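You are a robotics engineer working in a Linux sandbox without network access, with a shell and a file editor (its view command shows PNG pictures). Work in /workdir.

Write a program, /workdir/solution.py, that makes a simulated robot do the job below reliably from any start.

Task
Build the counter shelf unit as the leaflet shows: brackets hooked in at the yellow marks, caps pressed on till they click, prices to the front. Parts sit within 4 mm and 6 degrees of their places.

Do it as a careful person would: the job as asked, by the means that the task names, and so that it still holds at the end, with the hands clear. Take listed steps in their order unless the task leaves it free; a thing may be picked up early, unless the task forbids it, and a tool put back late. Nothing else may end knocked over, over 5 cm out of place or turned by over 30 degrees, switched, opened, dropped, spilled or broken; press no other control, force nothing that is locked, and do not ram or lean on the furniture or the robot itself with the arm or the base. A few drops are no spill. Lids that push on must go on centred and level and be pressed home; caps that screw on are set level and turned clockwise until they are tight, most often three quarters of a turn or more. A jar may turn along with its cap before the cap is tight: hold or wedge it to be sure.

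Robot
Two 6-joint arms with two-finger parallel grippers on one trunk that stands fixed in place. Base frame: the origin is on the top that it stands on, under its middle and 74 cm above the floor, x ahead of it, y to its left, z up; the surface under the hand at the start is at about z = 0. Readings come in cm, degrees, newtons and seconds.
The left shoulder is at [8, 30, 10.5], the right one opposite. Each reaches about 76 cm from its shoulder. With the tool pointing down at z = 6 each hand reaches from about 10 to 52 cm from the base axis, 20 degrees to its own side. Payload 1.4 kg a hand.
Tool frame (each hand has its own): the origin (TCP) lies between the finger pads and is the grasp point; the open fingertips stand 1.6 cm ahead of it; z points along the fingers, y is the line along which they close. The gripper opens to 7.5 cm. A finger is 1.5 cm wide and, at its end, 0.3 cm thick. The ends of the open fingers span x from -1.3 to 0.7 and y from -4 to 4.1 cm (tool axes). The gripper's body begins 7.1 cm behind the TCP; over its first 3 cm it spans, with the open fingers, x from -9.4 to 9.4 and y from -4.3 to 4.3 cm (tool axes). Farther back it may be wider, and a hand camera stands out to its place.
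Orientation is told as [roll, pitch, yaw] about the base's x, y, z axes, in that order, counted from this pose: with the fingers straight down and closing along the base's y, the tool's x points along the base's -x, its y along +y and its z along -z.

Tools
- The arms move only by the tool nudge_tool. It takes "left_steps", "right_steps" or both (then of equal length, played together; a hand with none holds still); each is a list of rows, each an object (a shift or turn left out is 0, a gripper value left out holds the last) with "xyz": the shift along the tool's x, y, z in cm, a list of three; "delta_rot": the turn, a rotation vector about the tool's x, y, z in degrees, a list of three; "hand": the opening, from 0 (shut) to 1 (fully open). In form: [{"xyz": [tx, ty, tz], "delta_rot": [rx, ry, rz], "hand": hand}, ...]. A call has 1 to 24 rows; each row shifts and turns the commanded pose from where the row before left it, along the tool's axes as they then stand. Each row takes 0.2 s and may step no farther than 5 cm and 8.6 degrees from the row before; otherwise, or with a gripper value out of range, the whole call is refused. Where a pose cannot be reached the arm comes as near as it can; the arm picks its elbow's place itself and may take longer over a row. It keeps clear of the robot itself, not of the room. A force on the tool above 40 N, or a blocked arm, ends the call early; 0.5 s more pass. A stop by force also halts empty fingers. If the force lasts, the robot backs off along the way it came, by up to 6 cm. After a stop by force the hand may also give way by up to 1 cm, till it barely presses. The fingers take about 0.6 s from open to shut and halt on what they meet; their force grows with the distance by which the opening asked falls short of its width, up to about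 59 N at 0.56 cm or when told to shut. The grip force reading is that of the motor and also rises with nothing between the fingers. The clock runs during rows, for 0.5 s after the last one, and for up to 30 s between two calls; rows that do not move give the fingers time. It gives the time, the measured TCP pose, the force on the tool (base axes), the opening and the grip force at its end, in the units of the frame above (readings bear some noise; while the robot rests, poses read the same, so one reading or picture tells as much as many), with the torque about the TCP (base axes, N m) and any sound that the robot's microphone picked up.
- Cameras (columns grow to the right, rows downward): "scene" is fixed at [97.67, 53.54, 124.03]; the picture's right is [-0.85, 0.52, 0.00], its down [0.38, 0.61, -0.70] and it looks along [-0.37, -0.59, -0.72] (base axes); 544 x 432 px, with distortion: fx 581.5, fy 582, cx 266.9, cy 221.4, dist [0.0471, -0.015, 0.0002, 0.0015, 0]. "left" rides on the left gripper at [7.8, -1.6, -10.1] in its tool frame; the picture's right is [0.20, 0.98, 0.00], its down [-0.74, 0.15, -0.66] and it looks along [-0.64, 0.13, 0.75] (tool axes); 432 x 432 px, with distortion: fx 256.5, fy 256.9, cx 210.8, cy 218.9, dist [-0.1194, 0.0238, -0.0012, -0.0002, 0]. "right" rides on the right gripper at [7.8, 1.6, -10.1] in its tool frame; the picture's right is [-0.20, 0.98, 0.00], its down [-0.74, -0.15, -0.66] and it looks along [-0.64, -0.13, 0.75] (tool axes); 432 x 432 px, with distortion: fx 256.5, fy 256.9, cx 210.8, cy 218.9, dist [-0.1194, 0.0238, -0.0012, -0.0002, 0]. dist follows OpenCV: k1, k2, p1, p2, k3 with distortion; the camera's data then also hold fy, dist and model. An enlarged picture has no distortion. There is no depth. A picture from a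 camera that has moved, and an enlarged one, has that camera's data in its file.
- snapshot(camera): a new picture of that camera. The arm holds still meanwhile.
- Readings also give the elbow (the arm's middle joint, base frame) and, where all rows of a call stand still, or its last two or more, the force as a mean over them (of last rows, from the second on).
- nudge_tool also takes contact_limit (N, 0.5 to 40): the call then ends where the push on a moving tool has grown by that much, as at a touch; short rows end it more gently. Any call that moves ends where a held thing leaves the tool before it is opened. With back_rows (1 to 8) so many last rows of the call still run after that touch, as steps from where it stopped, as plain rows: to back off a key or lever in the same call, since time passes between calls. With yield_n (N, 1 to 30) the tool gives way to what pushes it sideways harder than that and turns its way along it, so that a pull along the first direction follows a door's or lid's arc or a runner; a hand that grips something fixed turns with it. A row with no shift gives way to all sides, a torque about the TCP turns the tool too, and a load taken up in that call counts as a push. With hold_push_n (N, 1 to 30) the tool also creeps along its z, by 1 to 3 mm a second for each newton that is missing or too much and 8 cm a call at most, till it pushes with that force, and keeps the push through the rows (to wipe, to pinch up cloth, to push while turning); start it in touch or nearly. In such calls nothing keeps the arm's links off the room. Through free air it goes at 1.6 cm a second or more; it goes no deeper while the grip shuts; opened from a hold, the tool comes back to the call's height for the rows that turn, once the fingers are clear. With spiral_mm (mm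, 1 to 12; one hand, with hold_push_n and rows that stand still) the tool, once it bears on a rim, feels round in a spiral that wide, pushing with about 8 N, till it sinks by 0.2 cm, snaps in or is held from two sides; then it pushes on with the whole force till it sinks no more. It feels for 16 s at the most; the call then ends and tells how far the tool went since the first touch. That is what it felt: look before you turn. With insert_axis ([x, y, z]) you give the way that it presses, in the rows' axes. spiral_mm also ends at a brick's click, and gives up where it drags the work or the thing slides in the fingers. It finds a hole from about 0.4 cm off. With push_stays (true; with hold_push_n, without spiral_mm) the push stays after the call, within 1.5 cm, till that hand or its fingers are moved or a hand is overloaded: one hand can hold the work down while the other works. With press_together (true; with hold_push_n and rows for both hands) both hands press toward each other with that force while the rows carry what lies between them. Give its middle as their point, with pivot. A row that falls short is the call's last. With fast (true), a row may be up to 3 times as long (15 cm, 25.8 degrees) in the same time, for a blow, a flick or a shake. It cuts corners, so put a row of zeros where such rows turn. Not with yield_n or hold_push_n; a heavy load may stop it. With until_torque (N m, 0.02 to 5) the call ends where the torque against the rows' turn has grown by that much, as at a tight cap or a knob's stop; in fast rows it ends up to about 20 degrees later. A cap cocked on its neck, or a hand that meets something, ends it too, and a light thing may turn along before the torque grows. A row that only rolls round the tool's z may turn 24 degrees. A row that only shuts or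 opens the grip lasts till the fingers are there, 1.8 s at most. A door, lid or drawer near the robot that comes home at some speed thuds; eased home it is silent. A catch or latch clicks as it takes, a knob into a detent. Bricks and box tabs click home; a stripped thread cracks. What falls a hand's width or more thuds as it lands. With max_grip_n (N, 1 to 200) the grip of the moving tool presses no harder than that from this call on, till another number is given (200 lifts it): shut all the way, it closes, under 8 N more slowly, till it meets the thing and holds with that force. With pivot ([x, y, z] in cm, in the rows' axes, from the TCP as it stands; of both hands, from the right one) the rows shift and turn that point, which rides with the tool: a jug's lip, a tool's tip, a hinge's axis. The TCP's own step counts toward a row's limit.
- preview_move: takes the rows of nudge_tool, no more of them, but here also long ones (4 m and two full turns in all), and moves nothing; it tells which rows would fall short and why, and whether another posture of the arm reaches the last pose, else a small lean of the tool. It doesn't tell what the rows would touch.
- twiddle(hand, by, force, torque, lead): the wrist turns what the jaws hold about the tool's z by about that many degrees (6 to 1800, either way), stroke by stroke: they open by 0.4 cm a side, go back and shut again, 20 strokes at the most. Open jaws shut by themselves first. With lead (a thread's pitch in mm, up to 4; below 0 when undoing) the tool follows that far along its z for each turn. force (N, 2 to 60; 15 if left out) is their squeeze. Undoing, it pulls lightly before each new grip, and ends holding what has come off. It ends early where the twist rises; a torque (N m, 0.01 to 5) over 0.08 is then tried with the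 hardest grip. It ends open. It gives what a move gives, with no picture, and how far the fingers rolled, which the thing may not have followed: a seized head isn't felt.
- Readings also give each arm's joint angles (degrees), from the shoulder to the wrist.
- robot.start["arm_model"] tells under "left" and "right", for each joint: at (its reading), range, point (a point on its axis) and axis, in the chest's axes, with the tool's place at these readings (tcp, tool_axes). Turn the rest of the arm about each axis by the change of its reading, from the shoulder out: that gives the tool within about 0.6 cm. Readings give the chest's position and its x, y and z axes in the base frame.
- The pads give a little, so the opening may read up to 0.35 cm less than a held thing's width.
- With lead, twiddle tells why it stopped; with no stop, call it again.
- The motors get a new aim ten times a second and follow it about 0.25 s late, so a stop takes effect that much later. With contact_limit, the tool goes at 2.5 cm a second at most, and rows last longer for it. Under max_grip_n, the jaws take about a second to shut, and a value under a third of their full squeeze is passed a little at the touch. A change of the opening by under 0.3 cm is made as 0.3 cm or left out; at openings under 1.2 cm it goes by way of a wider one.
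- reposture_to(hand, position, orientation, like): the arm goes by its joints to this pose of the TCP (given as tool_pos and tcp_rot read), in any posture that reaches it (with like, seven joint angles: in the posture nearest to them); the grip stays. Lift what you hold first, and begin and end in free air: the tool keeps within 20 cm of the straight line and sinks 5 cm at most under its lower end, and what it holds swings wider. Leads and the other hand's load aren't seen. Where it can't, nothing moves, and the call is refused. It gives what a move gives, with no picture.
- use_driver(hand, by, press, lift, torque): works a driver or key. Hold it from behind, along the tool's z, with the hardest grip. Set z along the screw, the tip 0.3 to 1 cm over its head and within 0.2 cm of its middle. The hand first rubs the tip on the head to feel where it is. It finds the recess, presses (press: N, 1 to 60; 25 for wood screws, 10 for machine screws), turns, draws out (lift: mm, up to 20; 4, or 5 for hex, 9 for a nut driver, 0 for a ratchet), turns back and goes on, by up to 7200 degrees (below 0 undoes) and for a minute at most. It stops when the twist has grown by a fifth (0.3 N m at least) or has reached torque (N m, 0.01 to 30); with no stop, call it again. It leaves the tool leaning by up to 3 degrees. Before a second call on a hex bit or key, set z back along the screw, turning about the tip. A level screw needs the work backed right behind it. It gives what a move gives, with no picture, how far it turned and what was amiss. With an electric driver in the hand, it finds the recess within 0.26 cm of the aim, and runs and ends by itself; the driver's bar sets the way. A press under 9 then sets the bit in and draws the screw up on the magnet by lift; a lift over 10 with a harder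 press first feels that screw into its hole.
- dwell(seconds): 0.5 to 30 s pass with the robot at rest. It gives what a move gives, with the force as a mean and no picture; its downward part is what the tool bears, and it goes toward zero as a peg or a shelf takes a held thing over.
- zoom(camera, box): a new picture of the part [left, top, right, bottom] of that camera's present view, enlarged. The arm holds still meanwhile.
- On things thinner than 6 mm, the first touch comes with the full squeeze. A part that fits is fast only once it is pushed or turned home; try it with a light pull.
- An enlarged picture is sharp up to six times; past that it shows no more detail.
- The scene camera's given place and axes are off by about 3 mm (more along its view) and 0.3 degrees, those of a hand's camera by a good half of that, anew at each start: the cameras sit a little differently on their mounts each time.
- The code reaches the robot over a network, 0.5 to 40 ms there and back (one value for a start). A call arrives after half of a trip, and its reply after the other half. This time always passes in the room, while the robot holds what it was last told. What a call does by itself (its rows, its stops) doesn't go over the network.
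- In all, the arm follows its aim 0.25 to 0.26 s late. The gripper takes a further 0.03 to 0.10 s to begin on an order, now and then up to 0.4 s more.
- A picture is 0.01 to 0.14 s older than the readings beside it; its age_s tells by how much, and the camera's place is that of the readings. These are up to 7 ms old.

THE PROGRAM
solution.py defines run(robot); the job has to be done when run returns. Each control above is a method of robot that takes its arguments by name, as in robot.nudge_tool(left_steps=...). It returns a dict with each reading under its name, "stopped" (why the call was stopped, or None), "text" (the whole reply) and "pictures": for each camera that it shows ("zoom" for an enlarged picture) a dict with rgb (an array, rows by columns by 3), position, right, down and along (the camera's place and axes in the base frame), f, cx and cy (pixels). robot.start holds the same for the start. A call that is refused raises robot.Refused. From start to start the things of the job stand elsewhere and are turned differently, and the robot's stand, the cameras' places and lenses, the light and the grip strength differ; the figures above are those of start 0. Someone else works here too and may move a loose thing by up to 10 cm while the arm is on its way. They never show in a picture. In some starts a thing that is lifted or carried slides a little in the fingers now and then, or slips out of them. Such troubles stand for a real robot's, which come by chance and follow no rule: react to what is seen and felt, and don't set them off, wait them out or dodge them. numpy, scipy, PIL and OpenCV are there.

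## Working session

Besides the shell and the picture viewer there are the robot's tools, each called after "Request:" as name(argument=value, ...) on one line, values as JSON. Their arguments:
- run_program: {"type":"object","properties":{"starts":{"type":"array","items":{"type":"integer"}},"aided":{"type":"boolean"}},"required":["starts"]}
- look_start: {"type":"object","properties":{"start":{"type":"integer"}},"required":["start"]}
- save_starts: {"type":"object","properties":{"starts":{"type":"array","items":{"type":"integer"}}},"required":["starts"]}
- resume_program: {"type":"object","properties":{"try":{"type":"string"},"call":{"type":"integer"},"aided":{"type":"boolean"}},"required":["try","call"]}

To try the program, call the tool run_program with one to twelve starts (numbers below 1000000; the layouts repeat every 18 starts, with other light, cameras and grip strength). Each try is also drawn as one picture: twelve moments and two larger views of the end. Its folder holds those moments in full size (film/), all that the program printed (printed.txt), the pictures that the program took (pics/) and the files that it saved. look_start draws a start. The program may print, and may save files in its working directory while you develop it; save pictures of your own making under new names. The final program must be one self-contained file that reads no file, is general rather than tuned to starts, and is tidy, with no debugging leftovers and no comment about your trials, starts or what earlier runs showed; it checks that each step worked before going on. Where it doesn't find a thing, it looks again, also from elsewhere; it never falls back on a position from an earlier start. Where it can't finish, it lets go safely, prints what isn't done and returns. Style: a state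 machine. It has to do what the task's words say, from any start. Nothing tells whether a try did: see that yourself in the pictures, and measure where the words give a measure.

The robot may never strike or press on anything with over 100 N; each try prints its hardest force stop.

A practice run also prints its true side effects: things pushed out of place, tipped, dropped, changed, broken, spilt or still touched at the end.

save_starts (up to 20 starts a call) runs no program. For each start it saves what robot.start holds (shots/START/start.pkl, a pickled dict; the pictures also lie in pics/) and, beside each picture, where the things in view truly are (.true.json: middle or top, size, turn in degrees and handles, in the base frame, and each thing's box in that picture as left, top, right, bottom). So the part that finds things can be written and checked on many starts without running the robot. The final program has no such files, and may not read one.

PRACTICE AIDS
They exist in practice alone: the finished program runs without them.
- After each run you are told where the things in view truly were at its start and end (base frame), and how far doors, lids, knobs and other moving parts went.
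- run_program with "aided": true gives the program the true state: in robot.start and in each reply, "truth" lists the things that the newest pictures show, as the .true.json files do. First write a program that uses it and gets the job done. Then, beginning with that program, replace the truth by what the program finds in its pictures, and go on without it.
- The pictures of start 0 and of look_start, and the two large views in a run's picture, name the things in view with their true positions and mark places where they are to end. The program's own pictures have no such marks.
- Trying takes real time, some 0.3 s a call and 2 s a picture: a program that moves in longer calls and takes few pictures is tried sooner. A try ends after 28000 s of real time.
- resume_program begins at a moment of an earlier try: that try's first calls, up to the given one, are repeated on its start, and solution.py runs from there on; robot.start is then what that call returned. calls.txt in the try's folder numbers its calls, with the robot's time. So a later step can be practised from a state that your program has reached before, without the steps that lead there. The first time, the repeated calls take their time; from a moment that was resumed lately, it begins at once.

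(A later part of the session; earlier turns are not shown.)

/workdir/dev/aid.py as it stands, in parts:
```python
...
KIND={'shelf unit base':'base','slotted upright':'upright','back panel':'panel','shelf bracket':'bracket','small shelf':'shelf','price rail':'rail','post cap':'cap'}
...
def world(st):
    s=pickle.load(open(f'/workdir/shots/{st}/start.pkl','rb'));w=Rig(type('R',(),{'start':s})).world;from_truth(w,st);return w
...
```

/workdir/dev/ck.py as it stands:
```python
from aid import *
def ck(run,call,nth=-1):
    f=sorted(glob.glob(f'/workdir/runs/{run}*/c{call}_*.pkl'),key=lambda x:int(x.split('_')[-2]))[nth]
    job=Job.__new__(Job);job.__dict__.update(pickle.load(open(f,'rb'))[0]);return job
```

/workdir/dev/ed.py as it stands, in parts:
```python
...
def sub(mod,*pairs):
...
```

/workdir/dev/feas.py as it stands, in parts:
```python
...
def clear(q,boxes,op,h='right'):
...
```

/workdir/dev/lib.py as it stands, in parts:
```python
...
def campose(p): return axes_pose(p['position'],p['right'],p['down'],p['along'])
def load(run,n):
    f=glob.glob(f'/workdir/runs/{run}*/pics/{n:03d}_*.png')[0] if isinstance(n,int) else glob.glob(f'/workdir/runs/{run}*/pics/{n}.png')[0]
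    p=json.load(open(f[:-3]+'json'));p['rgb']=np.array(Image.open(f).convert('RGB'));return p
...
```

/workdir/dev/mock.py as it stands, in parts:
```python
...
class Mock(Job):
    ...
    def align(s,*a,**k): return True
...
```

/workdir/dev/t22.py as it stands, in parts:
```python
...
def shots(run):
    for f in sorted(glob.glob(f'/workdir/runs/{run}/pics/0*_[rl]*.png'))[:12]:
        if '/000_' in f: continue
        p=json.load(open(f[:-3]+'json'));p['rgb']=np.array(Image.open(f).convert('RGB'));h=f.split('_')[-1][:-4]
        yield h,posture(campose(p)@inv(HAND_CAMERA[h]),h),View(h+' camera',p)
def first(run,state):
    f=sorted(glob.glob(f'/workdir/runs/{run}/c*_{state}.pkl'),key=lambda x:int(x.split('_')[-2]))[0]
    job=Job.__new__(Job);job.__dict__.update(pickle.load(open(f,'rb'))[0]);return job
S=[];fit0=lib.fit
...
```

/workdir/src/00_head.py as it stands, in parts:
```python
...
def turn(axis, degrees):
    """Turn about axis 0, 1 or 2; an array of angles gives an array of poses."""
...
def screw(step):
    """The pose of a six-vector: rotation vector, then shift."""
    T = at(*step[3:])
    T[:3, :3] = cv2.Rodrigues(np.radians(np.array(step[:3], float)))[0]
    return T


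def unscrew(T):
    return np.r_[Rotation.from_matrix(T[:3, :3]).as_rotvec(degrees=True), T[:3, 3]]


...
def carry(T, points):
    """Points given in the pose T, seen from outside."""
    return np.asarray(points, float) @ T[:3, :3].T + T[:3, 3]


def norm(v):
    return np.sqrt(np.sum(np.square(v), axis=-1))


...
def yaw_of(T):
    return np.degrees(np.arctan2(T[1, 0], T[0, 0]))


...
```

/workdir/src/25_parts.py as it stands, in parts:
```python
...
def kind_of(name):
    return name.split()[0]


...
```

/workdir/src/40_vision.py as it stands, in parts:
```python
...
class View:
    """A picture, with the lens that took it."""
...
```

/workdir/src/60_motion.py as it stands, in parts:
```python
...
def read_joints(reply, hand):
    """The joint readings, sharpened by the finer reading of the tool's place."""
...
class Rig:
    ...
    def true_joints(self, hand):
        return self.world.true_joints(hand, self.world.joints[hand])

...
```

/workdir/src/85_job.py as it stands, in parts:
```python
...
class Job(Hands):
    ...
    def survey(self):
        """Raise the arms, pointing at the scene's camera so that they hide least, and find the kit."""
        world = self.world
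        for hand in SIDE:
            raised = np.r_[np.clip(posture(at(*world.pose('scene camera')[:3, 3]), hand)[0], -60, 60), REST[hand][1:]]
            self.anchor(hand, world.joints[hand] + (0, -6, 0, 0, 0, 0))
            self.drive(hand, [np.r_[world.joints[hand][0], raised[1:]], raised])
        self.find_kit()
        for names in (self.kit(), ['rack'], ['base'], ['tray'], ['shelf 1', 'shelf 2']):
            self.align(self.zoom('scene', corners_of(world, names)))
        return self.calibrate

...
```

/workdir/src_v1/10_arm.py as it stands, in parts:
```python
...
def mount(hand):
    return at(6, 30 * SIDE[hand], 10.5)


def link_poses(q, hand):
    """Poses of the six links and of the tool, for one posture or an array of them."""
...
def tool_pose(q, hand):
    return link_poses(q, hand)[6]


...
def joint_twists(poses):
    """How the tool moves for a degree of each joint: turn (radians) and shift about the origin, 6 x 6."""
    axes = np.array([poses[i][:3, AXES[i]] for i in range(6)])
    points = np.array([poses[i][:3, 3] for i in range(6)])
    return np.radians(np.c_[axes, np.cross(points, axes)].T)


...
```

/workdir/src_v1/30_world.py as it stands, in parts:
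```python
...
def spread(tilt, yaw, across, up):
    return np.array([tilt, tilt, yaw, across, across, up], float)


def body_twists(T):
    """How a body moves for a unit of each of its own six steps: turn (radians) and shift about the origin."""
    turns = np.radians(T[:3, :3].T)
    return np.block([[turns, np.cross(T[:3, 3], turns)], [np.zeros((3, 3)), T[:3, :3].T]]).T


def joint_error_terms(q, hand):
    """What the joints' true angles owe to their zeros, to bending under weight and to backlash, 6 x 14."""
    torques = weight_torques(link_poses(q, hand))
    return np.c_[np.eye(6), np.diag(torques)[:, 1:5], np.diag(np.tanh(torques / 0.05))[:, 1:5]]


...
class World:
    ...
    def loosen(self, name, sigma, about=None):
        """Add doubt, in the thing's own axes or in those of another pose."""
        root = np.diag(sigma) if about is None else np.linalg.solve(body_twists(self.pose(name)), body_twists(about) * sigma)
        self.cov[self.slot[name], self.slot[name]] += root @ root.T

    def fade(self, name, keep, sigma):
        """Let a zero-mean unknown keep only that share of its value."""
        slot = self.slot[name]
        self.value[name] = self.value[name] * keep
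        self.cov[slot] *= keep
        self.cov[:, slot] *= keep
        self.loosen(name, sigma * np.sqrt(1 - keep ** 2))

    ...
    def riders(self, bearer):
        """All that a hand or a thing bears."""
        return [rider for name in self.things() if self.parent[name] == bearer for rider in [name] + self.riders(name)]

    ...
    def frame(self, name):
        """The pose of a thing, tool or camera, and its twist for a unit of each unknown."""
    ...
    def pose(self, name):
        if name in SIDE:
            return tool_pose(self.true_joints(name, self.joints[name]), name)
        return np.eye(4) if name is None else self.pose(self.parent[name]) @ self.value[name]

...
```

View /workdir/tmp/a.png

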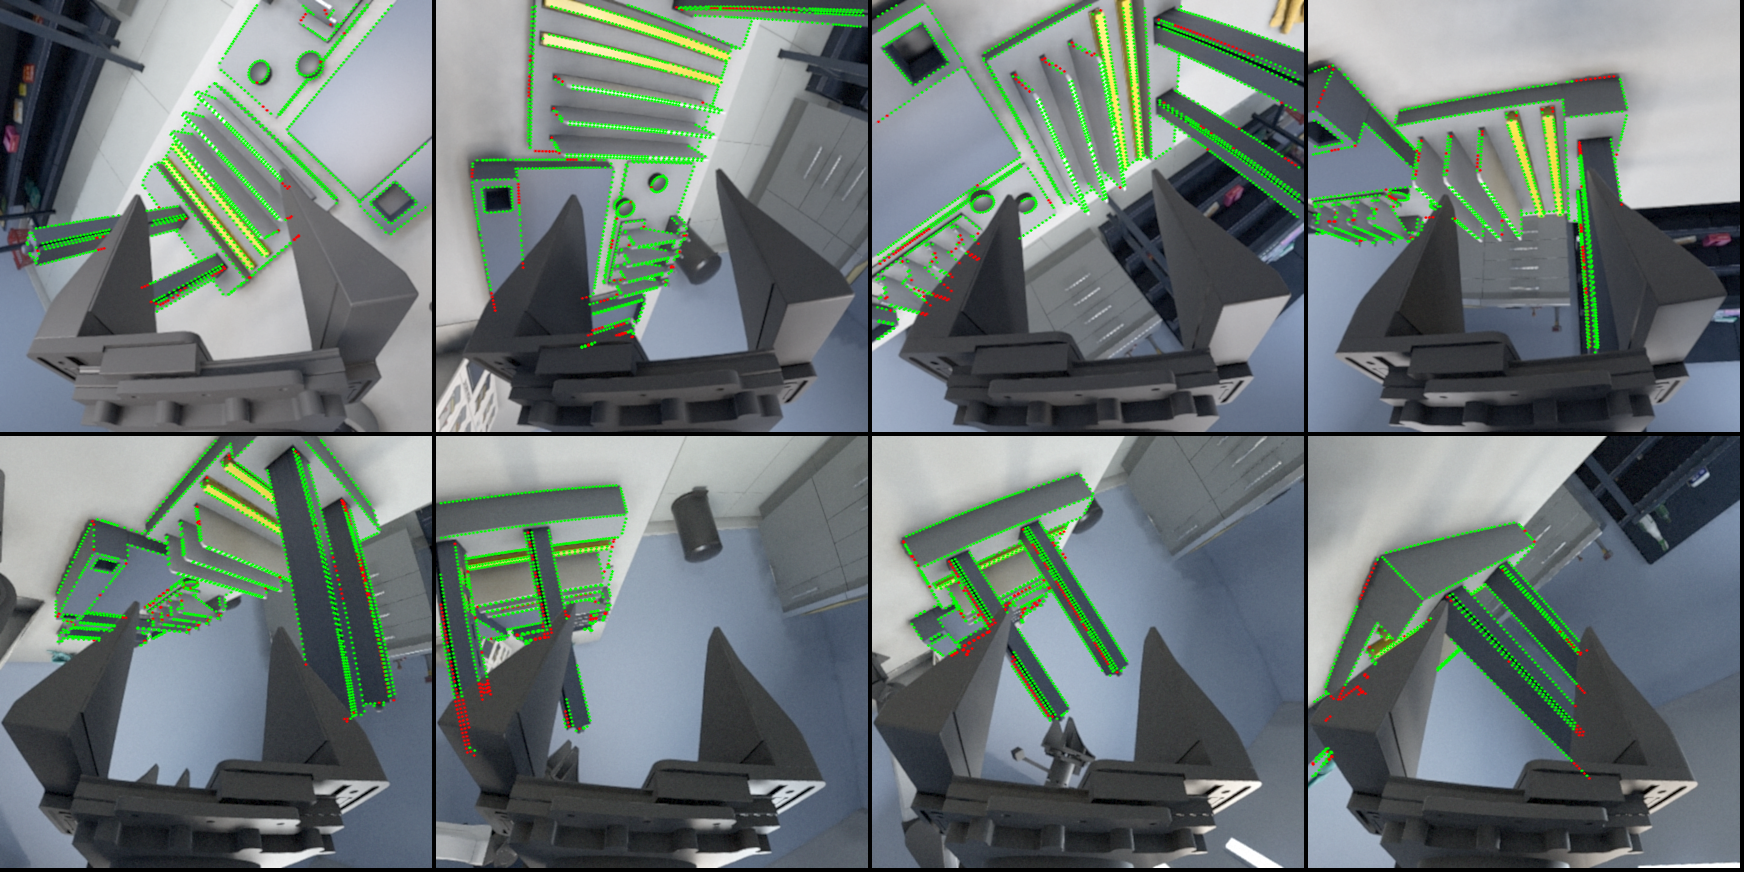

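```bash
cd /workdir && cat > dev/t23.py <<'E'
from t22 import *
for st in range(100,112):
    j=first('050_start%d'%st,'calibrate');w=j.world
    print(st,[xyy(w.pose(n)) for n in ('base','tray','shelf 1','shelf 2')],np.sqrt(np.diag(w.cov)[w.slot['base']])[2:5].round(2))
E
python dev/t23.py
```

```text
100 ['(26.3 -31.0 2.9)', '(40.0 -31.5 0.9)', '(36.0 -54.0 90.7)', '(36.2 -66.4 90.8)'] [0.18 0.13 0.13]
101 ['(27.1 -27.5 -0.1)', '(40.3 -27.9 -0.0)', '(35.8 -50.5 89.9)', '(35.8 -62.8 89.9)'] [0.14 0.12 0.13]
102 ['(23.6 -36.5 -0.1)', '(36.9 -36.8 -0.2)', '(32.4 -59.4 89.8)', '(32.3 -73.2 89.8)'] [0.18 0.15 0.13]
103 ['(27.5 -36.5 0.4)', '(40.8 -36.7 0.1)', '(36.5 -73.1 90.7)', '(36.4 -59.3 90.3)'] [0.18 0.15 0.13]
104 ['(27.5 -21.5 0.2)', '(40.7 -21.8 0.1)', '(36.2 -44.3 90.2)', '(36.3 -58.0 90.1)'] [0.18 0.15 0.13]
105 ['(28.8 -26.4 -0.1)', '(42.0 -26.8 -0.1)', '(37.4 -61.7 89.9)', '(37.5 -49.2 89.9)'] [0.17 0.14 0.13]
106 ['(26.4 -32.9 -0.3)', '(40.1 -33.4 1.2)', '(36.7 -68.3 90.3)', '(36.7 -55.9 90.3)'] [0.14 0.12 0.13]
107 ['(28.0 -35.2 0.1)', '(41.1 -35.6 0.1)', '(36.7 -70.5 89.9)', '(36.7 -58.1 89.9)'] [0.12 0.12 0.13]
108 ['(32.8 -35.7 -0.1)', '(46.0 -36.0 0.0)', '(41.5 -70.9 89.9)', '(41.5 -58.6 89.9)'] [0.15 0.12 0.13]
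109 ['(26.1 -36.8 -91.6)', '(45.7 -37.3 -2.0)', '(41.8 -72.1 90.0)', '(41.9 -59.6 90.0)'] [0.12 0.14 0.12]
110 ['(28.9 -26.8 0.3)', '(42.1 -27.0 0.5)', '(37.0 -49.6 90.4)', '(37.1 -62.1 90.4)'] [0.14 0.12 0.13]
111 ['(24.1 -41.2 -0.4)', '(37.3 -41.5 -0.5)', '(32.4 -76.4 89.8)', '(32.6 -64.0 89.7)'] [0.17 0.14 0.13]/workdir/dev/t23.py:4: RuntimeWarning: invalid value encountered in sqrt
  print(st,[xyy(w.pose(n)) for n in ('base','tray','shelf 1','shelf 2')],np.sqrt(np.diag(w.cov)[w.slot['base']])[2:5].round(2))
```

```bash
cd /workdir && cat > dev/t24.py <<'E'
import sys;sys.path.insert(0,'/workdir/dev')
from ck import *
MID={'upright':(0,0,13.5),'panel':(0,0,3.5),'cap':(0,0,0.8),'bracket':(5,0,-2.3),'shelf':(0,0,0.8),'rail':(0,0,-1.3)}
tot=collections.Counter()
for run in sorted(glob.glob('runs/%s*'%sys.argv[1])):
    last=None
    for f in sorted(glob.glob(run+'/l[0-9]*.pkl')):
        d=pickle.load(open(f,'rb'));w=d['w'];n=d['name']
        if w.parent[n] not in SIDE: continue
        T=[t for x in d['truth'] if x for t in (x if isinstance(x,list) else x.get('things',[])) if KIND.get(t['name'])==kind_of(n)]
        if not T: continue
        p=carry(w.pose(n),MID[kind_of(n)]);e=min((np.array(t['centre'])-p for t in T),key=norm);tot[kind_of(n)]+=1
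        if norm(e)>0.65 and last!=(n,d['state']): print(run[-3:],d['n'],n,d['state'],e.round(1),'tool',(e@w.pose(w.parent[n])[:3,:3]).round(1));last=(n,d['state'])
print(tot)
E
python dev/t24.py 050 | head -60
```

```text
100 194 upright 1 offer [-0.2 -1.2 -1.4] tool [ 0.8 -0.2  1.7]
100 197 upright 1 bring [-0.2 -1.2 -1.4] tool [ 0.8 -0.2  1.7]
100 202 upright 1 offer [-0.4 -0.6 -1.9] tool [ 1.6 -0.4  1.1]
100 205 upright 1 bring [-0.4 -0.6 -1.9] tool [ 1.6 -0.4  1.1]
100 210 upright 1 offer [-0.6 -0.5 -2.1] tool [ 1.8 -0.5  1.1]
100 255 upright 1 bring [-0.3 -0.3 -2.1] tool [ 1.9 -0.3  0.9]
100 260 upright 1 offer [-0.5 -0.5 -1.4] tool [ 1.1 -0.6  1. ]
100 321 upright 1 enter [-0.2 -0.3 -1.3] tool [ 0.9 -0.2  1. ]
100 325 upright 1 bring [-0.  -0.3 -1.2] tool [ 0.8 -0.   0.9]
100 330 upright 1 offer [-0.2 -0.6 -0.9] tool [ 0.6 -0.2  0.9]
100 362 upright 1 bring [ 0.3 -0.3 -0.6] tool [0.4 0.3 0.5]
100 367 upright 1 offer [ 0.3 -0.3 -0.6] tool [0.3 0.3 0.6]
100 388 upright 1 bring [ 0.6 -0.2 -0.4] tool [0.2 0.6 0.4]
100 407 upright 1 offer [ 0.5 -0.3 -0.4] tool [0.1 0.5 0.4]
100 446 upright 2 offer [-0.3 -0.7 -1.3] tool [1.5 0.3 0.1]
100 511 panel 1 bring [0.5 0.6 0.1] tool [-0.4  0.6  0.1]
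100 590 panel 2 bring [0.5 0.5 0.1] tool [-0.3  0.5  0.1]
100 649 panel 3 bring [ 0.6  0.3 -0.3] tool [-0.2  0.5  0.6]
100 707 cap 1 offer [-0.2 -0.2 -0.7] tool [0.6 0.1 0.3]
100 749 cap 2 offer [-0.3 -0.2 -0.9] tool [0.8 0.2 0.5]
102 225 upright 1 bring [ 0.4 -0.7  0.1] tool [-0.3  0.3  0.6]
102 229 upright 1 offer [-0.3  0.6 -1.3] tool [ 1.4 -0.4  0. ]
102 311 upright 2 enter [ 0.5  0.4 -0.2] tool [ 0.4  0.5 -0.2]
102 338 panel 1 bring [-0.1 -0.7  0. ] tool [ 0.1 -0.7 -0.1]
102 343 panel 1 offer [-0.2  0.5 -0.5] tool [-0.1  0.2  0.7]
102 397 panel 2 bring [-0.2 -0.7  0.1] tool [ 0.1 -0.7 -0.2]
102 403 panel 2 offer [-0.2  0.5 -0.3] tool [-0.2  0.2  0.6]
103 169 upright 1 bring [ 0.6 -0.7 -0.1] tool [-0.2  0.6  0.8]
103 182 upright 1 offer [ 0.7 -0.  -0.1] tool [0.1 0.7 0. ]
103 190 upright 1 enter [ 0.6 -0.1 -0.1] tool [0.1 0.6 0.1]
103 222 upright 2 offer [0.7 0.  0. ] tool [-0.   0.7 -0. ]
103 244 upright 2 enter [ 0.9 -0.2  0.3] tool [-0.3  0.9 -0. ]
103 283 panel 1 bring [ 0.6 -0.3  0.2] tool [-0.6 -0.4  0.2]
103 295 panel 1 offer [ 0.4  0.6 -0.5] tool [-0.2 -0.4  0.8]
103 311 panel 1 enter [ 0.5  0.6 -0.4] tool [-0.2 -0.6  0.7]
103 315 panel 1 bring [ 0.5  0.5 -0.3] tool [-0.2 -0.6  0.6]
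103 320 panel 1 offer [ 0.5  0.4 -0.3] tool [-0.1 -0.5  0.5]
103 351 panel 1 enter [ 0.7  0.1 -0.2] tool [ 0.  -0.7  0.2]
103 360 panel 1 offer [ 0.6  0.1 -0.1] tool [-0.  -0.6  0.2]
103 377 panel 1 bring [ 0.7  0.1 -0.2] tool [ 0.  -0.7  0.2]
103 388 panel 1 offer [ 0.7  0.1 -0.2] tool [ 0.  -0.7  0.2]
103 400 panel 1 enter [ 0.6  0.1 -0.2] tool [ 0.1 -0.6  0.3]
103 444 panel 2 bring [ 0.6 -0.6  0.2] tool [-0.6 -0.6  0.2]
103 458 panel 2 offer [ 0.6  0.1 -0.3] tool [ 0.2 -0.6  0.3]
103 469 panel 2 enter [ 0.7  0.2 -0.2] tool [ 0.  -0.7  0.3]
103 501 panel 3 bring [ 0.5 -0.6  0.2] tool [-0.5 -0.6  0.2]
103 505 panel 3 offer [ 0.5 -0.2 -0.5] tool [ 0.4 -0.5  0.2]
103 524 panel 3 enter [ 0.7  0.1 -0.2] tool [ 0.  -0.7  0.2]
103 556 cap 1 bring [ 0.6 -0.6  0.1] tool [ 0.1 -0.8 -0.3]
103 560 cap 1 offer [ 0.6  0.  -0.5] tool [ 0.3 -0.6  0.4]
103 596 cap 2 bring [ 0.4 -0.7 -0. ] tool [-0.4 -0.5  0.5]
103 600 cap 2 offer [ 0.9 -0.2 -0.6] tool [ 0.5 -0.9  0.3]
103 618 cap 2 enter [ 0.9 -0.  -0.1] tool [ 0.1 -0.9  0.1]
103 641 bracket 1 bring [ 0.4 -0.7  0.2] tool [-0.4 -0.7 -0.1]
103 647 bracket 1 reach [ 0.7 -0.8  0.2] tool [-0.1 -1.   0.4]
103 657 bracket 1 bring [ 0.6 -0.9  0.3] tool [-0.7  0.2  0.9]
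103 662 bracket 1 offer [ 0.9 -0.4 -0.1] tool [-1.   0.1 -0.1]
103 677 bracket 1 enter [ 0.7 -0.2  0.1] tool [-0.7 -0.  -0.1]
103 686 bracket 1 seat [ 0.6 -0.2  0. ] tool [-0.6 -0.  -0.1]
103 718 bracket 2 reach [ 1.2 -1.1 -0.1] tool [ 1.3 -0.9  0.2]
```

```bash
cd /workdir && cat dev/t9.py dev/mock.py dev/ed.py | cut -c1-260
```

```text
import sys,lib
from t8 import *
f0=lib.fit
def fit(w,views,names,*a,**k):
    r=f0(w,views,names,*a,**k)
    if sys._getframe(1).f_code.co_name=='search':
        name=names[0];T=w.pose(name);B=shape_of(name).bounds*(name[:3]!='cap');e=min(norm(carry(T,B)-carry(tw.pose(o),B)).max() for o in tw.things() if kind_of(o)==kind_of(name))
        L.setdefault(name,[]).append('%.2f/%.2f/%.2f%s'%(sys._getframe(1).f_locals['score'],r,standing_out(w,views[0],name),'*%.1f'%e if e<4 else ''))
    return r
lib.fit=fit
for n in map(int,sys.argv[1:]):
    R=Fake(n);job=Job(R);job.take(R.reply);w=job.world;tw=world(n%18);w.put('pole',at(),np.zeros(6));L={};t=time.time()
    def find(m,a,b):
        if not job.search('scene',m,a,b): print('  MISSED',next(iter(m)))
        return True
    job.find=find;job.find_kit()
    print(n,'%.0fs'%(time.time()-t));[print('  ',k,' '.join(v)) for k,v in L.items()]
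# development only: the plan run through without physics or pictures
import sys,lib,traceback
from aid import *
lib.fit=lambda *a,**k:np.ones(2)
class Mock(Job):
    rows=0
    def anchor(s,h,q): s.world.joints[h]=s.order[h]=q
    def play(s,h,P):
        s.rows+=len(P)+2.5;q=s.aim
        for k in range(3): q=q+s.aim-s.world.true_joints(h,q)
        s.world.joints[h]=s.order[h]=np.clip(q,LOW,HIGH)
    def follow(s,h,path,*a,**k): s.aim=path[-1];return Job.follow(s,h,path,*a,**k)
    def grip(s,h,o): s.world.opening[h]=o
    def take_hold(s,h,name,g): s.world.opening[h]=GRASPS[kind_of(name)].width(g)
    def zoom(s,*a,**k): s.pics+=1
    snapshot=zoom
    def align(s,*a,**k): return True
    def take_stock(s): pass
    def call(s,*a,**k): pass
    def seat(s): s.clicked=True;return Job.seat(s)
    def find_kit(s): from_truth(s.world,s.st)
if __name__=='__main__':
  for st in map(int,sys.argv[1:]):
    job=Mock(type('R',(),{'start':pickle.load(open(f'/workdir/shots/{st}/start.pkl','rb')),'Refused':KeyError}));job.st=st;job.pics=0;state=job.survey;t=time.process_time();log=''
    while state:
        log+={'pick':' '+''.join(x[0] for x in ''.join(job.todo[:1]).split()),'hand_over':'+','move_base':'M','clear_way':'C','back_up':'B','return_rack':' R'}.get(state.__name__,'')
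        try: state=job.attempt(state)
        except Trouble as e: log+=f' {[(f.name,f.lineno) for f in traceback.extract_tb(sys.exc_info()[2])][1:]}: {e}';pickle.dump(job.world,open('/workdir/tmp/mock%d.pkl'%st,'wb'));break
    print(st,log,job.faults,'| %.0f s, %d pics, cpu %.0f'%(job.rows*.2,job.pics,time.process_time()-t),flush=True)
import glob
def sub(mod,*pairs):
    f=glob.glob(f'/workdir/src/{mod}*')[0] if mod[0].isdigit() else '/workdir/'+mod
    s=open(f).read()
    for a,b in zip(pairs[::2],pairs[1::2]):
        if isinstance(a,tuple):
            i=s.index(a[0]);j=s.index(a[1],i+1) if a[1] else len(s);s=s[:i]+b+s[j:]
        else:
            assert s.count(a)==1,(s.count(a),a);s=s.replace(a,b)
    open(f,'w').write(s)
```

```bash
cd /workdir && cp -r src src_v2 && cat > dev/t25.py <<'E'
from t22 import *
from t24mid import MID
def things(x): return x if isinstance(x,list) else x.get('things',[])
def held_errors(run,w,upto=700):
    E={h:[] for h in SIDE}
    for f in sorted(glob.glob(f'runs/{run}/l[0-9]*.pkl')):
        d=pickle.load(open(f,'rb'));o=d['w'];n=d['name'];h=o.parent[n]
        if d['n']>upto: break
        T=[t for x in d['truth'] if x for t in things(x) if KIND.get(t['name'])==kind_of(n)]
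        if h in SIDE and T:
            p=carry(tool_pose(w.true_joints(h,o.joints[h])-w.value[h+' play'],h)@o.value[n],MID[kind_of(n)]);E[h].append(min(norm(np.array(t['centre'])-p) for t in T))
    return ' '.join('%s %.2f'%(h[0],np.median(e)) for h,e in E.items() if e)
def sd(w,n):
    B=inv(body_twists(w.pose(n)))@w.frame(n)[1];return np.sqrt(np.diag(B@w.cov@B.T).clip(0))[2:5].round(2)
for st in sys.argv[1:]:
    run='050_start'+st;j=first(run,'calibrate');w=j.world;old=copy.deepcopy(w)
    zs=[f for f in sorted(glob.glob(f'runs/{run}/pics/0[0-9][0-9]_*.png')) if '000_' not in f];zs=list(itertools.takewhile(lambda f:'zoom' in f,zs))
    P=[load(run,int(f.split('/')[-1][:3])) for f in zs];C=campose(P[0])
    w.put('scene camera',C,spread(.3,.3,.3,.6))
    for h in SIDE: w.put(h+' camera',HAND_CAMERA[h],spread(0.2,0.2,0.15,0.25),h)
    for n in kit(w):
        if w.parent[n]: w.put(n,HOMES[n][1],spread(0.7,0.3,0.05,0.02),w.parent[n])
        else:
            T=old.pose(n);r=carry(C@inv(old.pose('scene camera')),T[:3,3])-C[:3,3];p=C[:3,3]+r*(T[2,3]-C[2,3])/r[2];h,d=STANCE.get(kind_of(n),(0,spread(0,2,.5,0)))
            w.put(n,at(p[0],p[1],h)@turn(2,yaw_of(T)),d*(2.5 if n=='rack' else 1))
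    for p in P[-5:]*2: j.align(View('scene camera',p))
    d=pickle.load(open(sorted(glob.glob(f'runs/{run}/l[0-9]*.pkl'))[0],'rb'));tb=[t for x in d['truth'] for t in things(x) if 'base' in t['name']][0]['centre']
    err=lambda:'%s %s'%((w.pose('base')[:2,3]-tb[:2]).round(2),sd(w,'base'))
    a=err();S.clear()
    if hasattr(j,'doubt_all'): j.doubt_all(1)
    for h,q,v in list(shots(run))[:8]:
        w.joints[OTHER[h]]=REST[OTHER[h]];w.fade(h+' play',0,PLAY);w.joints[h]=q;j.align(v)
    print(st,a,'->',err(),[int(100*s[0]) for s in S],held_errors(run,w),flush=True)
E
echo "MID={'upright':(0,0,13.5),'panel':(0,0,3.5),'cap':(0,0,0.8),'bracket':(5,0,-2.3),'shelf':(0,0,0.8),'rail':(0,0,-1.3)}" > dev/t24mid.py
python dev/t25.py 102 103 105 106 107 108 110 111
```

```text
102 [0.23 0.1 ] [0.18 0.15 0.14] -> [0.27 0.01] [0.08 0.06 0.05] [92, 90, 91, 86, 86, 86, 85, 87, 86, 53, 73, 72, 82, 82, 81, 88] r 0.59 l 1.03
103 [0.29 0.37] [0.18 0.15 0.14] -> [-0.14  0.17] [0.07 0.07 0.06] [93, 96, 94, 91, 44, 86, 60, 89, 89, 87, 88, 87] r 0.56 l 0.75
105 [0.22 0.55] [0.17 0.14 0.14] -> [ 0.94 -0.03] [0.07 0.05 0.06] [95, 92, 88, 92, 91, 92, 95, 93] r 1.47 l 0.77
106 [-0.43 -1.39] [0.14 0.13 0.14] -> [-0.07 -0.31] [0.07 0.06 0.05] [95, 92, 94, 91, 90, 87, 88, 88, 90, 94] r 0.75 l 0.66
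107 [-0.29  0.5 ] [0.13 0.13 0.14] -> [-0.1  -0.41] [0.08 0.07 0.06] [96, 93, 90, 92, 91, 60, 88, 75, 78, 78, 86, 81, 71] 
108 [-0.11  0.3 ] [0.15 0.13 0.14] -> [0.24 0.14] [0.07 0.07 0.08] [86, 74, 86, 94, 94, 92, 93, 96, 91, 92] r 0.91 l 0.64
110 [-0.23 -0.52] [0.14 0.13 0.14] -> [-0.15 -0.36] [0.07 0.07 0.06] [96, 91, 94, 93, 94, 94, 98, 93] r 0.24 l 0.41
111 [1.16 0.64] [0.17 0.15 0.14] -> [0.26 0.12] [0.1  0.07 0.06] [89, 89, 87, 87, 87, 92, 92, 91, 91, 90] r 1.29 l 0.54
```

```bash
cd /workdir && python - <<'E'
import sys;sys.path.insert(0,'dev')
from ed import sub
sub('30',('        root = np.diag(sigma) if about','        self.cov[self.slot[name], self.slot[name]] +='),
'''        root = np.diag(sigma)
        if self.value[name].ndim == 2:
            root = body_twists(self.value[name] if about is None else inv(self.pose(self.parent[name])) @ about) @ root
''',
'value @ screw(own) if value.ndim == 2','value @ screw(np.linalg.solve(body_twists(value), own)) if value.ndim == 2',
'''        T = T @ self.value[name]
        twists[:, self.slot[name]] = body_twists(T)
        return T, twists''','''        twists[:, self.slot[name]] = body_twists(T) / np.diag(body_twists(at()))
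        return T @ self.value[name], twists''',
'''and the arms' joint errors."""''','''and the arms' joint errors.

    A pose's unknowns are a twist in its bearer's axes, so that what pictures cannot tell stays unknown as the estimates move.
    """''')
E
python dev/t25.py 102 103 105 106 107 108 110 111; cat runs/050_start107/pics/041_right.json | tr -d ' \n' | cut -c1-500
```

```text
102 [0.26 0.14] [0.19 0.15 0.14] -> [0.32 0.01] [0.09 0.06 0.06] [85, 93, 91, 93, 86, 86, 86, 55, 65, 84, 78, 82, 77, 80, 80, 81, 77, 59, 85] r 0.64 l 0.69
103 [0.31 0.4 ] [0.19 0.15 0.14] -> [-0.14  0.19] [0.07 0.07 0.06] [93, 96, 94, 91, 58, 86, 63, 89, 89, 87, 86, 87] r 0.58 l 0.71
105 [0.25 0.55] [0.17 0.14 0.14] -> [0.96 0.14] [0.07 0.05 0.06] [52, 94, 92, 90, 92, 91, 91, 95, 93] r 1.34 l 0.77
106 [-0.41 -1.35] [0.14 0.13 0.14] -> [-0.08 -0.32] [0.07 0.06 0.05] [95, 92, 93, 91, 92, 86, 87, 86, 89, 93] r 0.77 l 0.66
107 [-0.34  0.48] [0.13 0.13 0.14] -> [-0.12 -0.42] [0.08 0.07 0.06] [96, 93, 91, 92, 91, 89, 79, 78, 77, 87, 81, 72] 
108 [-0.12  0.31] [0.16 0.13 0.14] -> [0.23 0.17] [0.07 0.07 0.08] [86, 86, 87, 94, 94, 91, 93, 96, 91, 93] r 0.88 l 0.63
110 [-0.21 -0.47] [0.14 0.13 0.14] -> [-0.15 -0.36] [0.07 0.07 0.06] [96, 91, 94, 93, 95, 94, 98, 93] r 0.24 l 0.41
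111 [1.14 0.64] [0.17 0.15 0.14] -> [0.25 0.07] [0.1  0.07 0.06] [89, 89, 88, 92, 92, 91, 91, 90] r 1.20 l 0.55
{"position":[23.18,-27.53,35.13],"right":[-0.6237,-0.4577,-0.6337],"down":[-0.7103,0.6703,0.2149],"along":[0.3265,0.5841,-0.7432],"f":256.5,"cx":210.8,"cy":218.9,"fy":256.9,"dist":[-0.1194,0.0238,-0.0012,-0.0002,0],"model":"radial","age_s":0.108}
```

```bash
cd /workdir && python - <<'E'
import sys;sys.path.insert(0,'dev')
from ed import sub
sub('30','''    def fade(self''','''    def loosen_together(self, names, sigma):
        """Add one common doubt to several poses that nothing bears."""
        root = np.zeros((len(self.cov), 6))
        for name in names:
            root[self.slot[name]] = body_twists(at()) * sigma
        self.cov += root @ root.T

    def fade(self''')
sub('78','''    def align(self''','''    def doubt_all(self, size):
        """Doubt where the scene's camera and all that it has measured stand to the arms."""
        names = [name for name in self.world.things() if self.world.parent[name] is None and name in ['leaflet'] + self.kit()]
        self.world.loosen_together(names + ['scene camera'], size * spread(0, 0.6, 1.0, 0))

    def align(self''')
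E
python dev/t25.py 102 103 105 106 107 108 110 111
```

```text
102 [0.26 0.14] [0.19 0.15 0.14] -> [0.83 0.35] [0.11 0.09 0.06] [85, 92, 90, 91, 85, 85, 85, 88, 77, 79, 79, 82, 82, 82, 88] r 0.36 l 0.77
103 [0.3  0.41] [0.19 0.15 0.14] -> [0.04 0.34] [0.14 0.12 0.1 ] [92, 96, 94, 89, 47, 70, 85, 88, 89, 86, 87, 86] r 0.68 l 0.71
105 [0.25 0.55] [0.17 0.14 0.14] -> [1.54 0.53] [0.13 0.08 0.1 ] [74, 95, 93, 89, 92, 68, 92, 94, 95, 94] r 1.28 l 1.04
106 [-0.41 -1.35] [0.14 0.13 0.14] -> [ 0.07 -0.18] [0.12 0.09 0.08] [95, 92, 93, 91, 92, 86, 86, 86, 89, 92] r 0.63 l 0.74
107 [-0.34  0.48] [0.13 0.13 0.14] -> [-0.72 -1.09] [0.14 0.12 0.09] [96, 92, 91, 92, 92, 92, 86, 85, 84, 89] 
108 [-0.12  0.31] [0.16 0.13 0.14] -> [1.07 0.79] [0.12 0.12 0.12] [86, 86, 86, 93, 94, 91, 93, 95, 93, 92] r 0.74 l 0.65
110 [-0.21 -0.47] [0.14 0.13 0.14] -> [-0.25 -0.46] [0.12 0.1  0.08] [96, 91, 94, 93, 94, 92, 97, 93] r 0.28 l 0.52
111 [1.14 0.64] [0.17 0.15 0.14] -> [-0.09 -0.1 ] [0.21 0.1  0.08] [89, 90, 88, 91, 93, 91, 91, 89] r 0.75 l 0.58
```

```bash
cd /workdir && cat > dev/t26.py <<'E'
from t22 import *
for st in (0,1,2,3):
    s=pickle.load(open(f'shots/{st}/start.pkl','rb'));print(st,[unscrew(inv(tool_pose(read_joints(s,h),h)@HAND_CAMERA[h])@campose(s['pictures'][h])).round(2) for h in SIDE],s['chest position'])
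for st in range(102,112):
    run='050_start%d'%st;fs=sorted(glob.glob(f'runs/{run}/l[0-9]*.pkl'))
    if not fs: continue
    d=pickle.load(open(fs[-1 if st==107 else min(25,len(fs)-1)],'rb'));w=d['w']
    print(st,*[unscrew(inv(HAND_CAMERA[h])@w.value[h+' camera']).round(2) for h in SIDE],'\n   ',w.value['right error'].round(2),'\n   ',w.value['left error'].round(2))
E
python dev/t26.py | sed 's/array//g; s/  */ /g'
```

```text
0 [([ 0.04, 0.08, 0.07, 0.12, 0.01, -0.03]), ([ 0.02, 0.01, -0.01, 0.1 , -0.04, 0.02])] [0.02, -0.01, 10.5]
1 [([-0. , -0.06, -0.01, 0.07, 0.07, 0.01]), ([-0. , -0.12, -0.01, 0.09, -0.01, 0.08])] [-0.02, -0.0, 10.5]
2 [([-0.07, -0.03, 0.06, 0.03, -0.07, -0.1 ]), ([-0.01, -0.09, 0.07, 0.01, -0.1 , -0.04])] [-0.01, 0.01, 10.51]
3 [([ 0.03, -0.04, 0.04, -0.03, -0.05, -0.08]), ([ 0.02, -0.03, 0.01, -0.04, -0.11, -0.03])] [-0.03, 0.01, 10.51]
102 [ 0.01 -0.25 -0.2 -0.03 0.1 -0.58] [-0.06 -0.17 -0.47 0.06 0.17 0.11] 
 [ 2.11 -0.98 0.55 -1.95 2.7 2.03 0.09 -0. 0.33 -0.02 0.17 0.22 0.19 0.03] 
 [ 2.17 -0.61 0.21 4.11 2.73 0.39 0.12 0.05 0.33 0.11 0.05 0.21 0.22 0.02]
103 [ 0.1 0.04 -0.01 0.14 0.07 -0.04] [ 0.05 -0.11 -0. 0.08 0.1 0.09] 
 [ 0.41 -0.59 0.12 0.43 0.24 0.24 0.1 0.08 0.32 0.14 0.2 0.2 0.12 -0.04] 
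 [ 1.93 -1.01 0.78 2.27 1.98 -0.85 0.11 0.05 0.59 0.36 0.17 0.22 0.21 0.1 ]
105 [-0.15 -0.09 -0.04 -0.1 0.06 -0.49] [ 0.05 -0.04 0.01 0.02 -0.03 0.26] 
 [ 1.02 -1.06 -0.04 -4.2 -1.33 -0.71 0.12 0.01 0.34 0.32 0.17 0.2 0.17 0.14] 
 [ 1.8 0.39 -0.76 0.18 0.98 4.32 0.06 0.06 0.39 0.29 0.02 0.18 0.2 0.05]
106 [ 0.06 -0.05 -0.03 -0.07 0.02 -0.24] [ 0.34 0.04 0.22 -0.15 0.02 0.33] 
 [-1.39 -0.41 -0.52 0.14 -0.61 -0.08 0.11 0.07 0.28 0.15 0.19 0.19 0.14 -0.01] 
 [-0.16 -0.63 -0.41 -2.23 1.57 -0.54 0.09 0.05 0.31 0.25 0.18 0.19 0.19 0.19]
107 [ 0.09 -0.03 -0.1 0.05 -0.58 0.46] [-0.35 0.17 0.23 -0.11 -0.11 -0.17] 
 [-1.65 2.11 -2.24 0.76 1.29 -7.2 0.05 -0.01 0.36 0.44 0.26 0.14 0.2 0.18] 
 [-0.08 -0.96 0.08 -1.65 0.03 2.96 0.05 0.03 0.4 0.36 0.17 0.2 0.19 0.1 ]
108 [-0.1 0.02 0.02 0.09 0.38 -0.16] [0.33 0.16 0.42 0.01 0.09 0.07] 
 [ 1.63 -0.85 0.41 -2.56 0.78 1.81 0.05 0.03 0.22 0.2 0.18 0.21 0.1 -0. ] 
 [ 1.9 -0.62 0.17 1.18 1.33 0.16 0.08 0.06 0.46 0.18 0.18 0.2 0.2 -0. ]
109 [ 0.03 0.04 0.15 -0.25 -0.3 0.16] [ 0.36 -0.16 -0.02 -0.01 -0.09 0.26] 
 [-1.39 0.23 -1. 2.8 -0.62 -1.99 0.07 0.03 0.41 0.41 0.21 0.17 0.18 0.13] 
 [-1.44 0.84 -1.2 0.41 -2.27 2.87 0.07 0.05 0.49 0.31 0.22 0.17 0.2 0. ]
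110 [ 0.01 0.12 0.11 -0.07 -0.14 0.02] [ 0.03 -0.14 -0.12 0.1 0.02 -0. ] 
 [-0.49 0.43 -1.15 0.9 0.49 -1.74 0.02 0.01 0.43 -0.05 0.21 0.17 0.11 -0.01] 
 [ 0.42 -0.61 -0.41 -0.8 1.69 2.86 0.08 0.05 0.33 0.21 0.25 0.19 0.2 0.09]
111 [-0. 0.17 0.17 -0.07 0.01 0.14] [ 0.19 -0.05 -0.07 0.06 -0.11 0.12] 
 [ 0.68 -0.19 -0.36 -0.18 0.97 -4.21 0.06 0.03 0.37 0.18 0.13 0.19 0.23 0.06] 
 [-0.25 -0.12 -0.52 0.44 -1.12 0.2 0.05 0.06 0.37 0.46 0.2 0.19 0.2 0.21]
```

```bash
cd /workdir && cat > dev/t27.py <<'E'
from t22 import *
fs=sorted(glob.glob('runs/050_start105/l[0-9]*.pkl'))
for f in fs[:3]+fs[20:22]:
    d=pickle.load(open(f,'rb'));print(d['n'],d['name'],d['cameras'],[len(x) for x in d['truth']])
print(d['truth'][0][:2]);print(sorted(os.listdir('runs/050_start105/pics'))[100:140:2]);print(open('runs/050_start105/calls.txt').read().split('\n')[50:70])
E
python dev/t27.py | cut -c1-700
```

```text
62 rack ['right', 'scene'] [16, 16]
67 rack ['right'] [16]
79 rack ['scene'] [16]
222 upright 2 ['left'] [16]
226 upright 2 ['left', 'scene'] [16, 16]
[{'name': 'shelf unit base', 'centre': [17.7, -1.3, 2.6], 'size': [27.0, 17.0, 5.1], 'yaw': 90.0, 'tilt': 0, 'foot_top_z': [0.0, 5.1]}, {'name': 'slotted upright', 'centre': [11.4, -12.2, 14.1], 'size': [2.8, 2.6, 26.9], 'yaw': 90.0, 'tilt': 0, 'foot_top_z': [0.6, 27.5]}]
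['1002_zoom.json', '1003_zoom.json', '1010_zoom.json', '1011_zoom.json', '1012_zoom.json', '102_zoom.json', '1033_zoom.json', '1034_zoom.json', '1035_zoom.json', '1037_zoom.json', '1038_zoom.json', '103_zoom.json', '1042_zoom.json', '1043_zoom.json', '1044_zoom.json', '1051_zoom.json', '1052_zoom.json', '1053_zoom.json', '1060_zoom.json', '1061_zoom.json']
['51 75.4 s snapshot', '52 80.6 s nudge_tool', '53 85.0 s nudge_tool', '54 85.0 s snapshot', '55 89.1 s nudge_tool', '56 89.1 s snapshot', '57 94.4 s nudge_tool', '58 94.4 s snapshot', '59 98.4 s nudge_tool', '60 98.4 s zoom', '61 100.3 s nudge_tool', '62 105.3 s nudge_tool', '63 105.3 s zoom', '64 105.4 s zoom', '65 107.8 s nudge_tool', '66 109.0 s nudge_tool', '67 110.1 s nudge_tool', '68 110.1 s zoom', '69 111.8 s nudge_tool', '70 113.2 s nudge_tool']
```

```bash
cd /workdir && cat > dev/rec.py <<'E'
from t22 import *
from t24mid import MID
MID['base']=(0,0,2.55)
_P={}
def pics(run):
    if run not in _P:
        calls=[int(l.split()[0]) for l in open(f'/workdir/runs/{run}/calls.txt') if l.split()[-1] in('zoom','snapshot')]
        fs=sorted((f for f in glob.glob(f'/workdir/runs/{run}/pics/*.png') if '/000_' not in f),key=lambda f:int(f.split('/')[-1].split('_')[0]))
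        assert len(calls)==len(fs),(len(calls),len(fs));_P[run]=dict(zip(calls,fs))
    return _P[run]
def view(run,call,cam):
    f=pics(run)[call];p=json.load(open(f[:-3]+'json'));p['rgb']=np.array(Image.open(f).convert('RGB'));v=View(cam+' camera',p);v.given=campose(p);return v
def looks(run):
    for f in sorted(glob.glob(f'/workdir/runs/{run}/l[0-9]*.pkl')):
        d=pickle.load(open(f,'rb'));d['w'].cov=d['w'].cov.astype(float);yield d
def to_truth(w,truth):
    for root in [n for n in kit(w) if w.parent[n] is None]:
        A,B,Y=[],[],[]
        for n in [root]+w.riders(root):
            T=[t for t in truth if KIND.get(t['name'])==kind_of(n)]
            if T:
                p=carry(w.pose(n),MID[kind_of(n)]);t=min(T,key=lambda t:norm(t['centre']-p))
                if norm(t['centre']-p)<1.7: A.append(p[0]+1j*p[1]);B.append(t['centre'][0]+1j*t['centre'][1]);Y.append((t['yaw']-yaw_of(w.pose(n))+45)%90-45)
        if not A: w.value.pop(root) if not w.riders(root) else None;continue
        A,B=np.array(A),np.array(B);a=np.angle(((B-B.mean())*(A-A.mean()).conj()).sum()+30*np.exp(1j*np.radians(Y[0])))
        w.value[root]=at(B.mean().real,B.mean().imag)@turn(2,np.degrees(a))@at(-A.mean().real,-A.mean().imag)@w.value[root]
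E
cat > dev/t28.py <<'E'
from rec import *
for st in sys.argv[1:]:
    run='050_start'+st;M=[]
    for d in looks(run):
        for k,h in enumerate(d['cameras']):
            if h=='scene' or d['n']>1000 or any(m[0]==h and np.abs(m[1]-d['w'].joints[h]).max()<2 for m in M): continue
            w=copy.deepcopy(d['w']);to_truth(w,d['truth'][k]);w.cov[:]=0;names=[n for n in kit(w) if w.parent[n] not in SIDE]
            for n in names: w.loosen(n,spread(0,.2,.04,0) if w.parent[n] is None else spread(.2,.3,.04,.02))
            w.loosen(h+' play',np.ones(6)*.8);P0=w.cov[w.slot[h+' play'],w.slot[h+' play']].copy();x0=w.value[h+' play'].copy();v=view(run,d['n']+1+k,h);s=fit0(w,[v],names)[0]
            if s>.86:
                P=w.cov[w.slot[h+' play'],w.slot[h+' play']];M.append((h,w.joints[h],w.pose(h+' camera'),P,d['n'],sum(WEIGHTS[kind_of(n)] for n in w.riders(h)),d['state'],v.given))
    pickle.dump(M,open(f'tmp/cam{st}.pkl','wb'));print(st,len(M))
E
(python dev/t28.py 102 103 105 & python dev/t28.py 106 108 110 111; wait)
```

```text
102 44
103 110
105 82
106 125
108 96
110 119
111 36
```

```bash
cd /workdir && cat > dev/t29.py <<'E'
from rec import *
D={}
for st in (102,103,105,106,108,110,111):
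    for m in pickle.load(open(f'tmp/cam{st}.pkl','rb')): D.setdefault((st,m[0]),[]).append(m)
def rows(m,extra):
    h,q,C,P=m[:4];E=joint_error_terms(q,h);L=link_poses(q+E@JOINT_ERROR+x0[:6],h);C0=L[6]@HAND_CAMERA[h];B=inv(body_twists(C0));Jq=B@joint_twists(L)
    A=[Jq@E,np.eye(6)];S=[JOINT_ERROR_SPREAD,spread(.2,.2,.15,.25)]
    if 'scale' in extra: A+=[Jq*np.radians(q-[0,10,90,40,0,0])];S+=[np.ones(6)*1.]
    if 'mount' in extra: A+=[B@body_twists(mount(h))];S+=[spread(.5,0,.5,.5)]
    if 'links' in extra: A+=[B@body_twists(l)[:,3:] for l in L[:5]];S+=[np.ones(15)*.2]
    if 'tilts' in extra: A+=[B@body_twists(l)[:,:3] for l in L[:5]];S+=[np.ones(15)*.3]
    if 'sin' in extra: A+=[Jq*np.sin(np.radians(q)),Jq*np.cos(np.radians(q))];S+=[np.ones(12)*1.]
    if 'sin2' in extra: A+=[Jq*np.sin(2*np.radians(q)),Jq*np.cos(2*np.radians(q))];S+=[np.ones(12)*.5]
    return np.hstack(A),np.concatenate(S),unscrew(inv(C0)@C)+Jq@x0[:6],Jq@(P+np.diag(PLAY**2))@Jq.T+np.diag([.1,.1,.1,.05,.05,.05])**2,inv(body_twists(L[6]))@body_twists(C0)
if __name__=='__main__':
  for extra in sys.argv[1:]:
    out=[];ll=0;X=[]
    for key,M in D.items():
        x0=np.zeros(6)
        for it in range(2):
            R=[rows(m,extra) for m in M];S=R[0][1];W=[inv(np.linalg.cholesky(r[3])) for r in R];A=np.vstack([w@r[0]*S for w,r in zip(W,R)]);y=np.concatenate([w@r[2] for w,r in zip(W,R)])
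            H=A.T@A+np.eye(len(S));z=np.linalg.solve(H,A.T@y);x0=z*S
        e=np.array([r[4]@(r[2]-r[0]@x0) for r in R]);out.append('%.2f/%.2f'%(np.sqrt((e[:,3:]**2).sum(1).mean()),np.sqrt((e[:,:3]**2).sum(1).mean())));ll+=((y-A@z)**2).sum()+z@z+np.linalg.slogdet(H)[1];X.append(x0[20:])
    print(extra,'%.0f'%ll,' '.join(out))
    if extra.endswith('!'): print(np.array(X))
E
python dev/t29.py none scale mount! links tilts sin sin2 mount,links mount,scale mount,sin
```

```text
none 12235 0.55/0.95 0.35/0.88 0.43/0.93 0.57/0.91 0.79/1.06 0.48/0.85 0.32/0.69 0.46/0.77 0.33/0.68 0.69/1.05 0.23/0.51 0.36/0.63 0.28/0.64 0.30/0.66
scale 11522 0.52/0.73 0.30/0.84 0.41/0.93 0.58/0.89 0.76/1.13 0.45/0.87 0.31/0.67 0.43/0.75 0.33/0.61 0.68/1.05 0.23/0.50 0.28/0.66 0.23/0.62 0.29/0.53
mount! 8076 0.37/0.85 0.26/0.70 0.27/0.72 0.41/0.73 0.65/1.05 0.45/0.83 0.24/0.52 0.35/0.69 0.21/0.52 0.59/0.93 0.18/0.42 0.21/0.43 0.11/0.35 0.19/0.33
[[-0.26 -1.15  0.    0.97  0.37 -0.11]
 [-0.11 -0.76  0.   -0.21  0.07  0.01]
 [ 0.1  -0.94  0.    0.53 -0.1   0.04]
 [ 0.63 -0.33  0.    0.93  0.18 -0.28]
 [-0.18 -0.07  0.   -0.35 -0.67  0.21]
 [ 0.1  -0.28  0.    0.14 -0.18 -0.1 ]
 [-0.15 -0.58  0.    0.2  -0.08  0.  ]
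 [-0.03 -0.45  0.   -0.4   0.05  0.06]
 [-0.02 -0.82  0.    0.51  0.12 -0.29]
 [-0.   -0.71  0.   -0.2  -0.31  0.26]
 [-0.07 -0.55  0.   -0.07 -0.   -0.1 ]
 [-0.05 -0.66  0.    0.51  0.15 -0.07]
 [-0.11 -0.72  0.    0.24  0.25 -0.15]
 [-0.08 -1.17  0.    0.33 -0.06 -0.2 ]]
links 10423 0.50/0.85 0.31/0.87 0.40/0.93 0.50/0.82 0.74/1.02 0.44/0.85 0.31/0.69 0.40/0.73 0.29/0.66 0.65/0.99 0.21/0.50 0.35/0.64 0.27/0.62 0.25/0.60
tilts 11375 0.54/0.86 0.31/0.70 0.40/0.87 0.58/0.79 0.76/1.03 0.48/0.86 0.32/0.65 0.45/0.71 0.33/0.53 0.66/0.99 0.22/0.47 0.34/0.63 0.28/0.60 0.25/0.42
sin 11063 0.48/0.70 0.30/0.80 0.39/0.90 0.56/0.88 0.70/1.04 0.45/0.87 0.29/0.61 0.42/0.74 0.32/0.59 0.57/0.96 0.22/0.49 0.26/0.64 0.24/0.62 0.28/0.52
sin2 10776 0.46/0.64 0.29/0.77 0.39/0.90 0.57/0.85 0.65/1.02 0.43/0.85 0.28/0.60 0.41/0.71 0.31/0.56 0.53/0.91 0.22/0.48 0.26/0.64 0.24/0.57 0.25/0.49
mount,links 7638 0.31/0.79 0.24/0.70 0.27/0.70 0.39/0.72 0.64/1.01 0.43/0.82 0.23/0.49 0.33/0.70 0.20/0.51 0.57/0.90 0.17/0.42 0.21/0.41 0.11/0.33 0.15/0.33
mount,scale 8120 0.36/0.77 0.25/0.67 0.27/0.70 0.39/0.71 0.64/1.04 0.43/0.83 0.23/0.53 0.33/0.67 0.20/0.49 0.55/0.95 0.18/0.42 0.21/0.43 0.11/0.35 0.17/0.33
mount,sin 7941 0.31/0.72 0.24/0.66 0.28/0.67 0.39/0.71 0.61/0.95 0.43/0.84 0.22/0.50 0.33/0.65 0.20/0.48 0.48/0.83 0.17/0.41 0.20/0.42 0.11/0.34 0.17/0.33
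```

```bash
cd /workdir && ./sol "truth=True,stop=lambda j,s:s=='calibrate',last=exp,fits=False" "
def exp(j):
    w=j.world;M=[];from_truth(w,which(j.robot));w0=copy.deepcopy(w)
    for h in SIDE:
        j.rest(OTHER[h]);seen=[j.true_joints(h)]
        opts=np.concatenate([postures_to_see(w,h,corners_of(w,[n]).mean(0),(25,60)) for n in ('rack','base','tray','shelf 1','upright 2')[:5 if h=='right' else 3]])
        for k in range(36):
            seen.append(opts[cdist(opts*[2,2,2,1,1,.5],np.array(seen)*[2,2,2,1,1,.5]).min(1).argmax()] if k>3 else opts[RNG.integers(100)])
        todo=seen[1:]
        while todo:
            q=todo.pop(0 if len(todo)>32 else int(np.argmin([norm(t-j.true_joints(h)) for t in todo])))
            try: j.travel(h,q)
            except Trouble as e: print(e);continue
            v=j.snapshot(h);j.doubt_arm(h,.15);j.align(v);M.append((h,w.joints.copy(),w.pose(h+' camera'),j.robot.n,j.order[h]))
            for n in j.kit(): w.value[n]=w0.value[n]
    pickle.dump((w0,M),open('cal.pkl','wb'))
"
```

```text
(no output)
```

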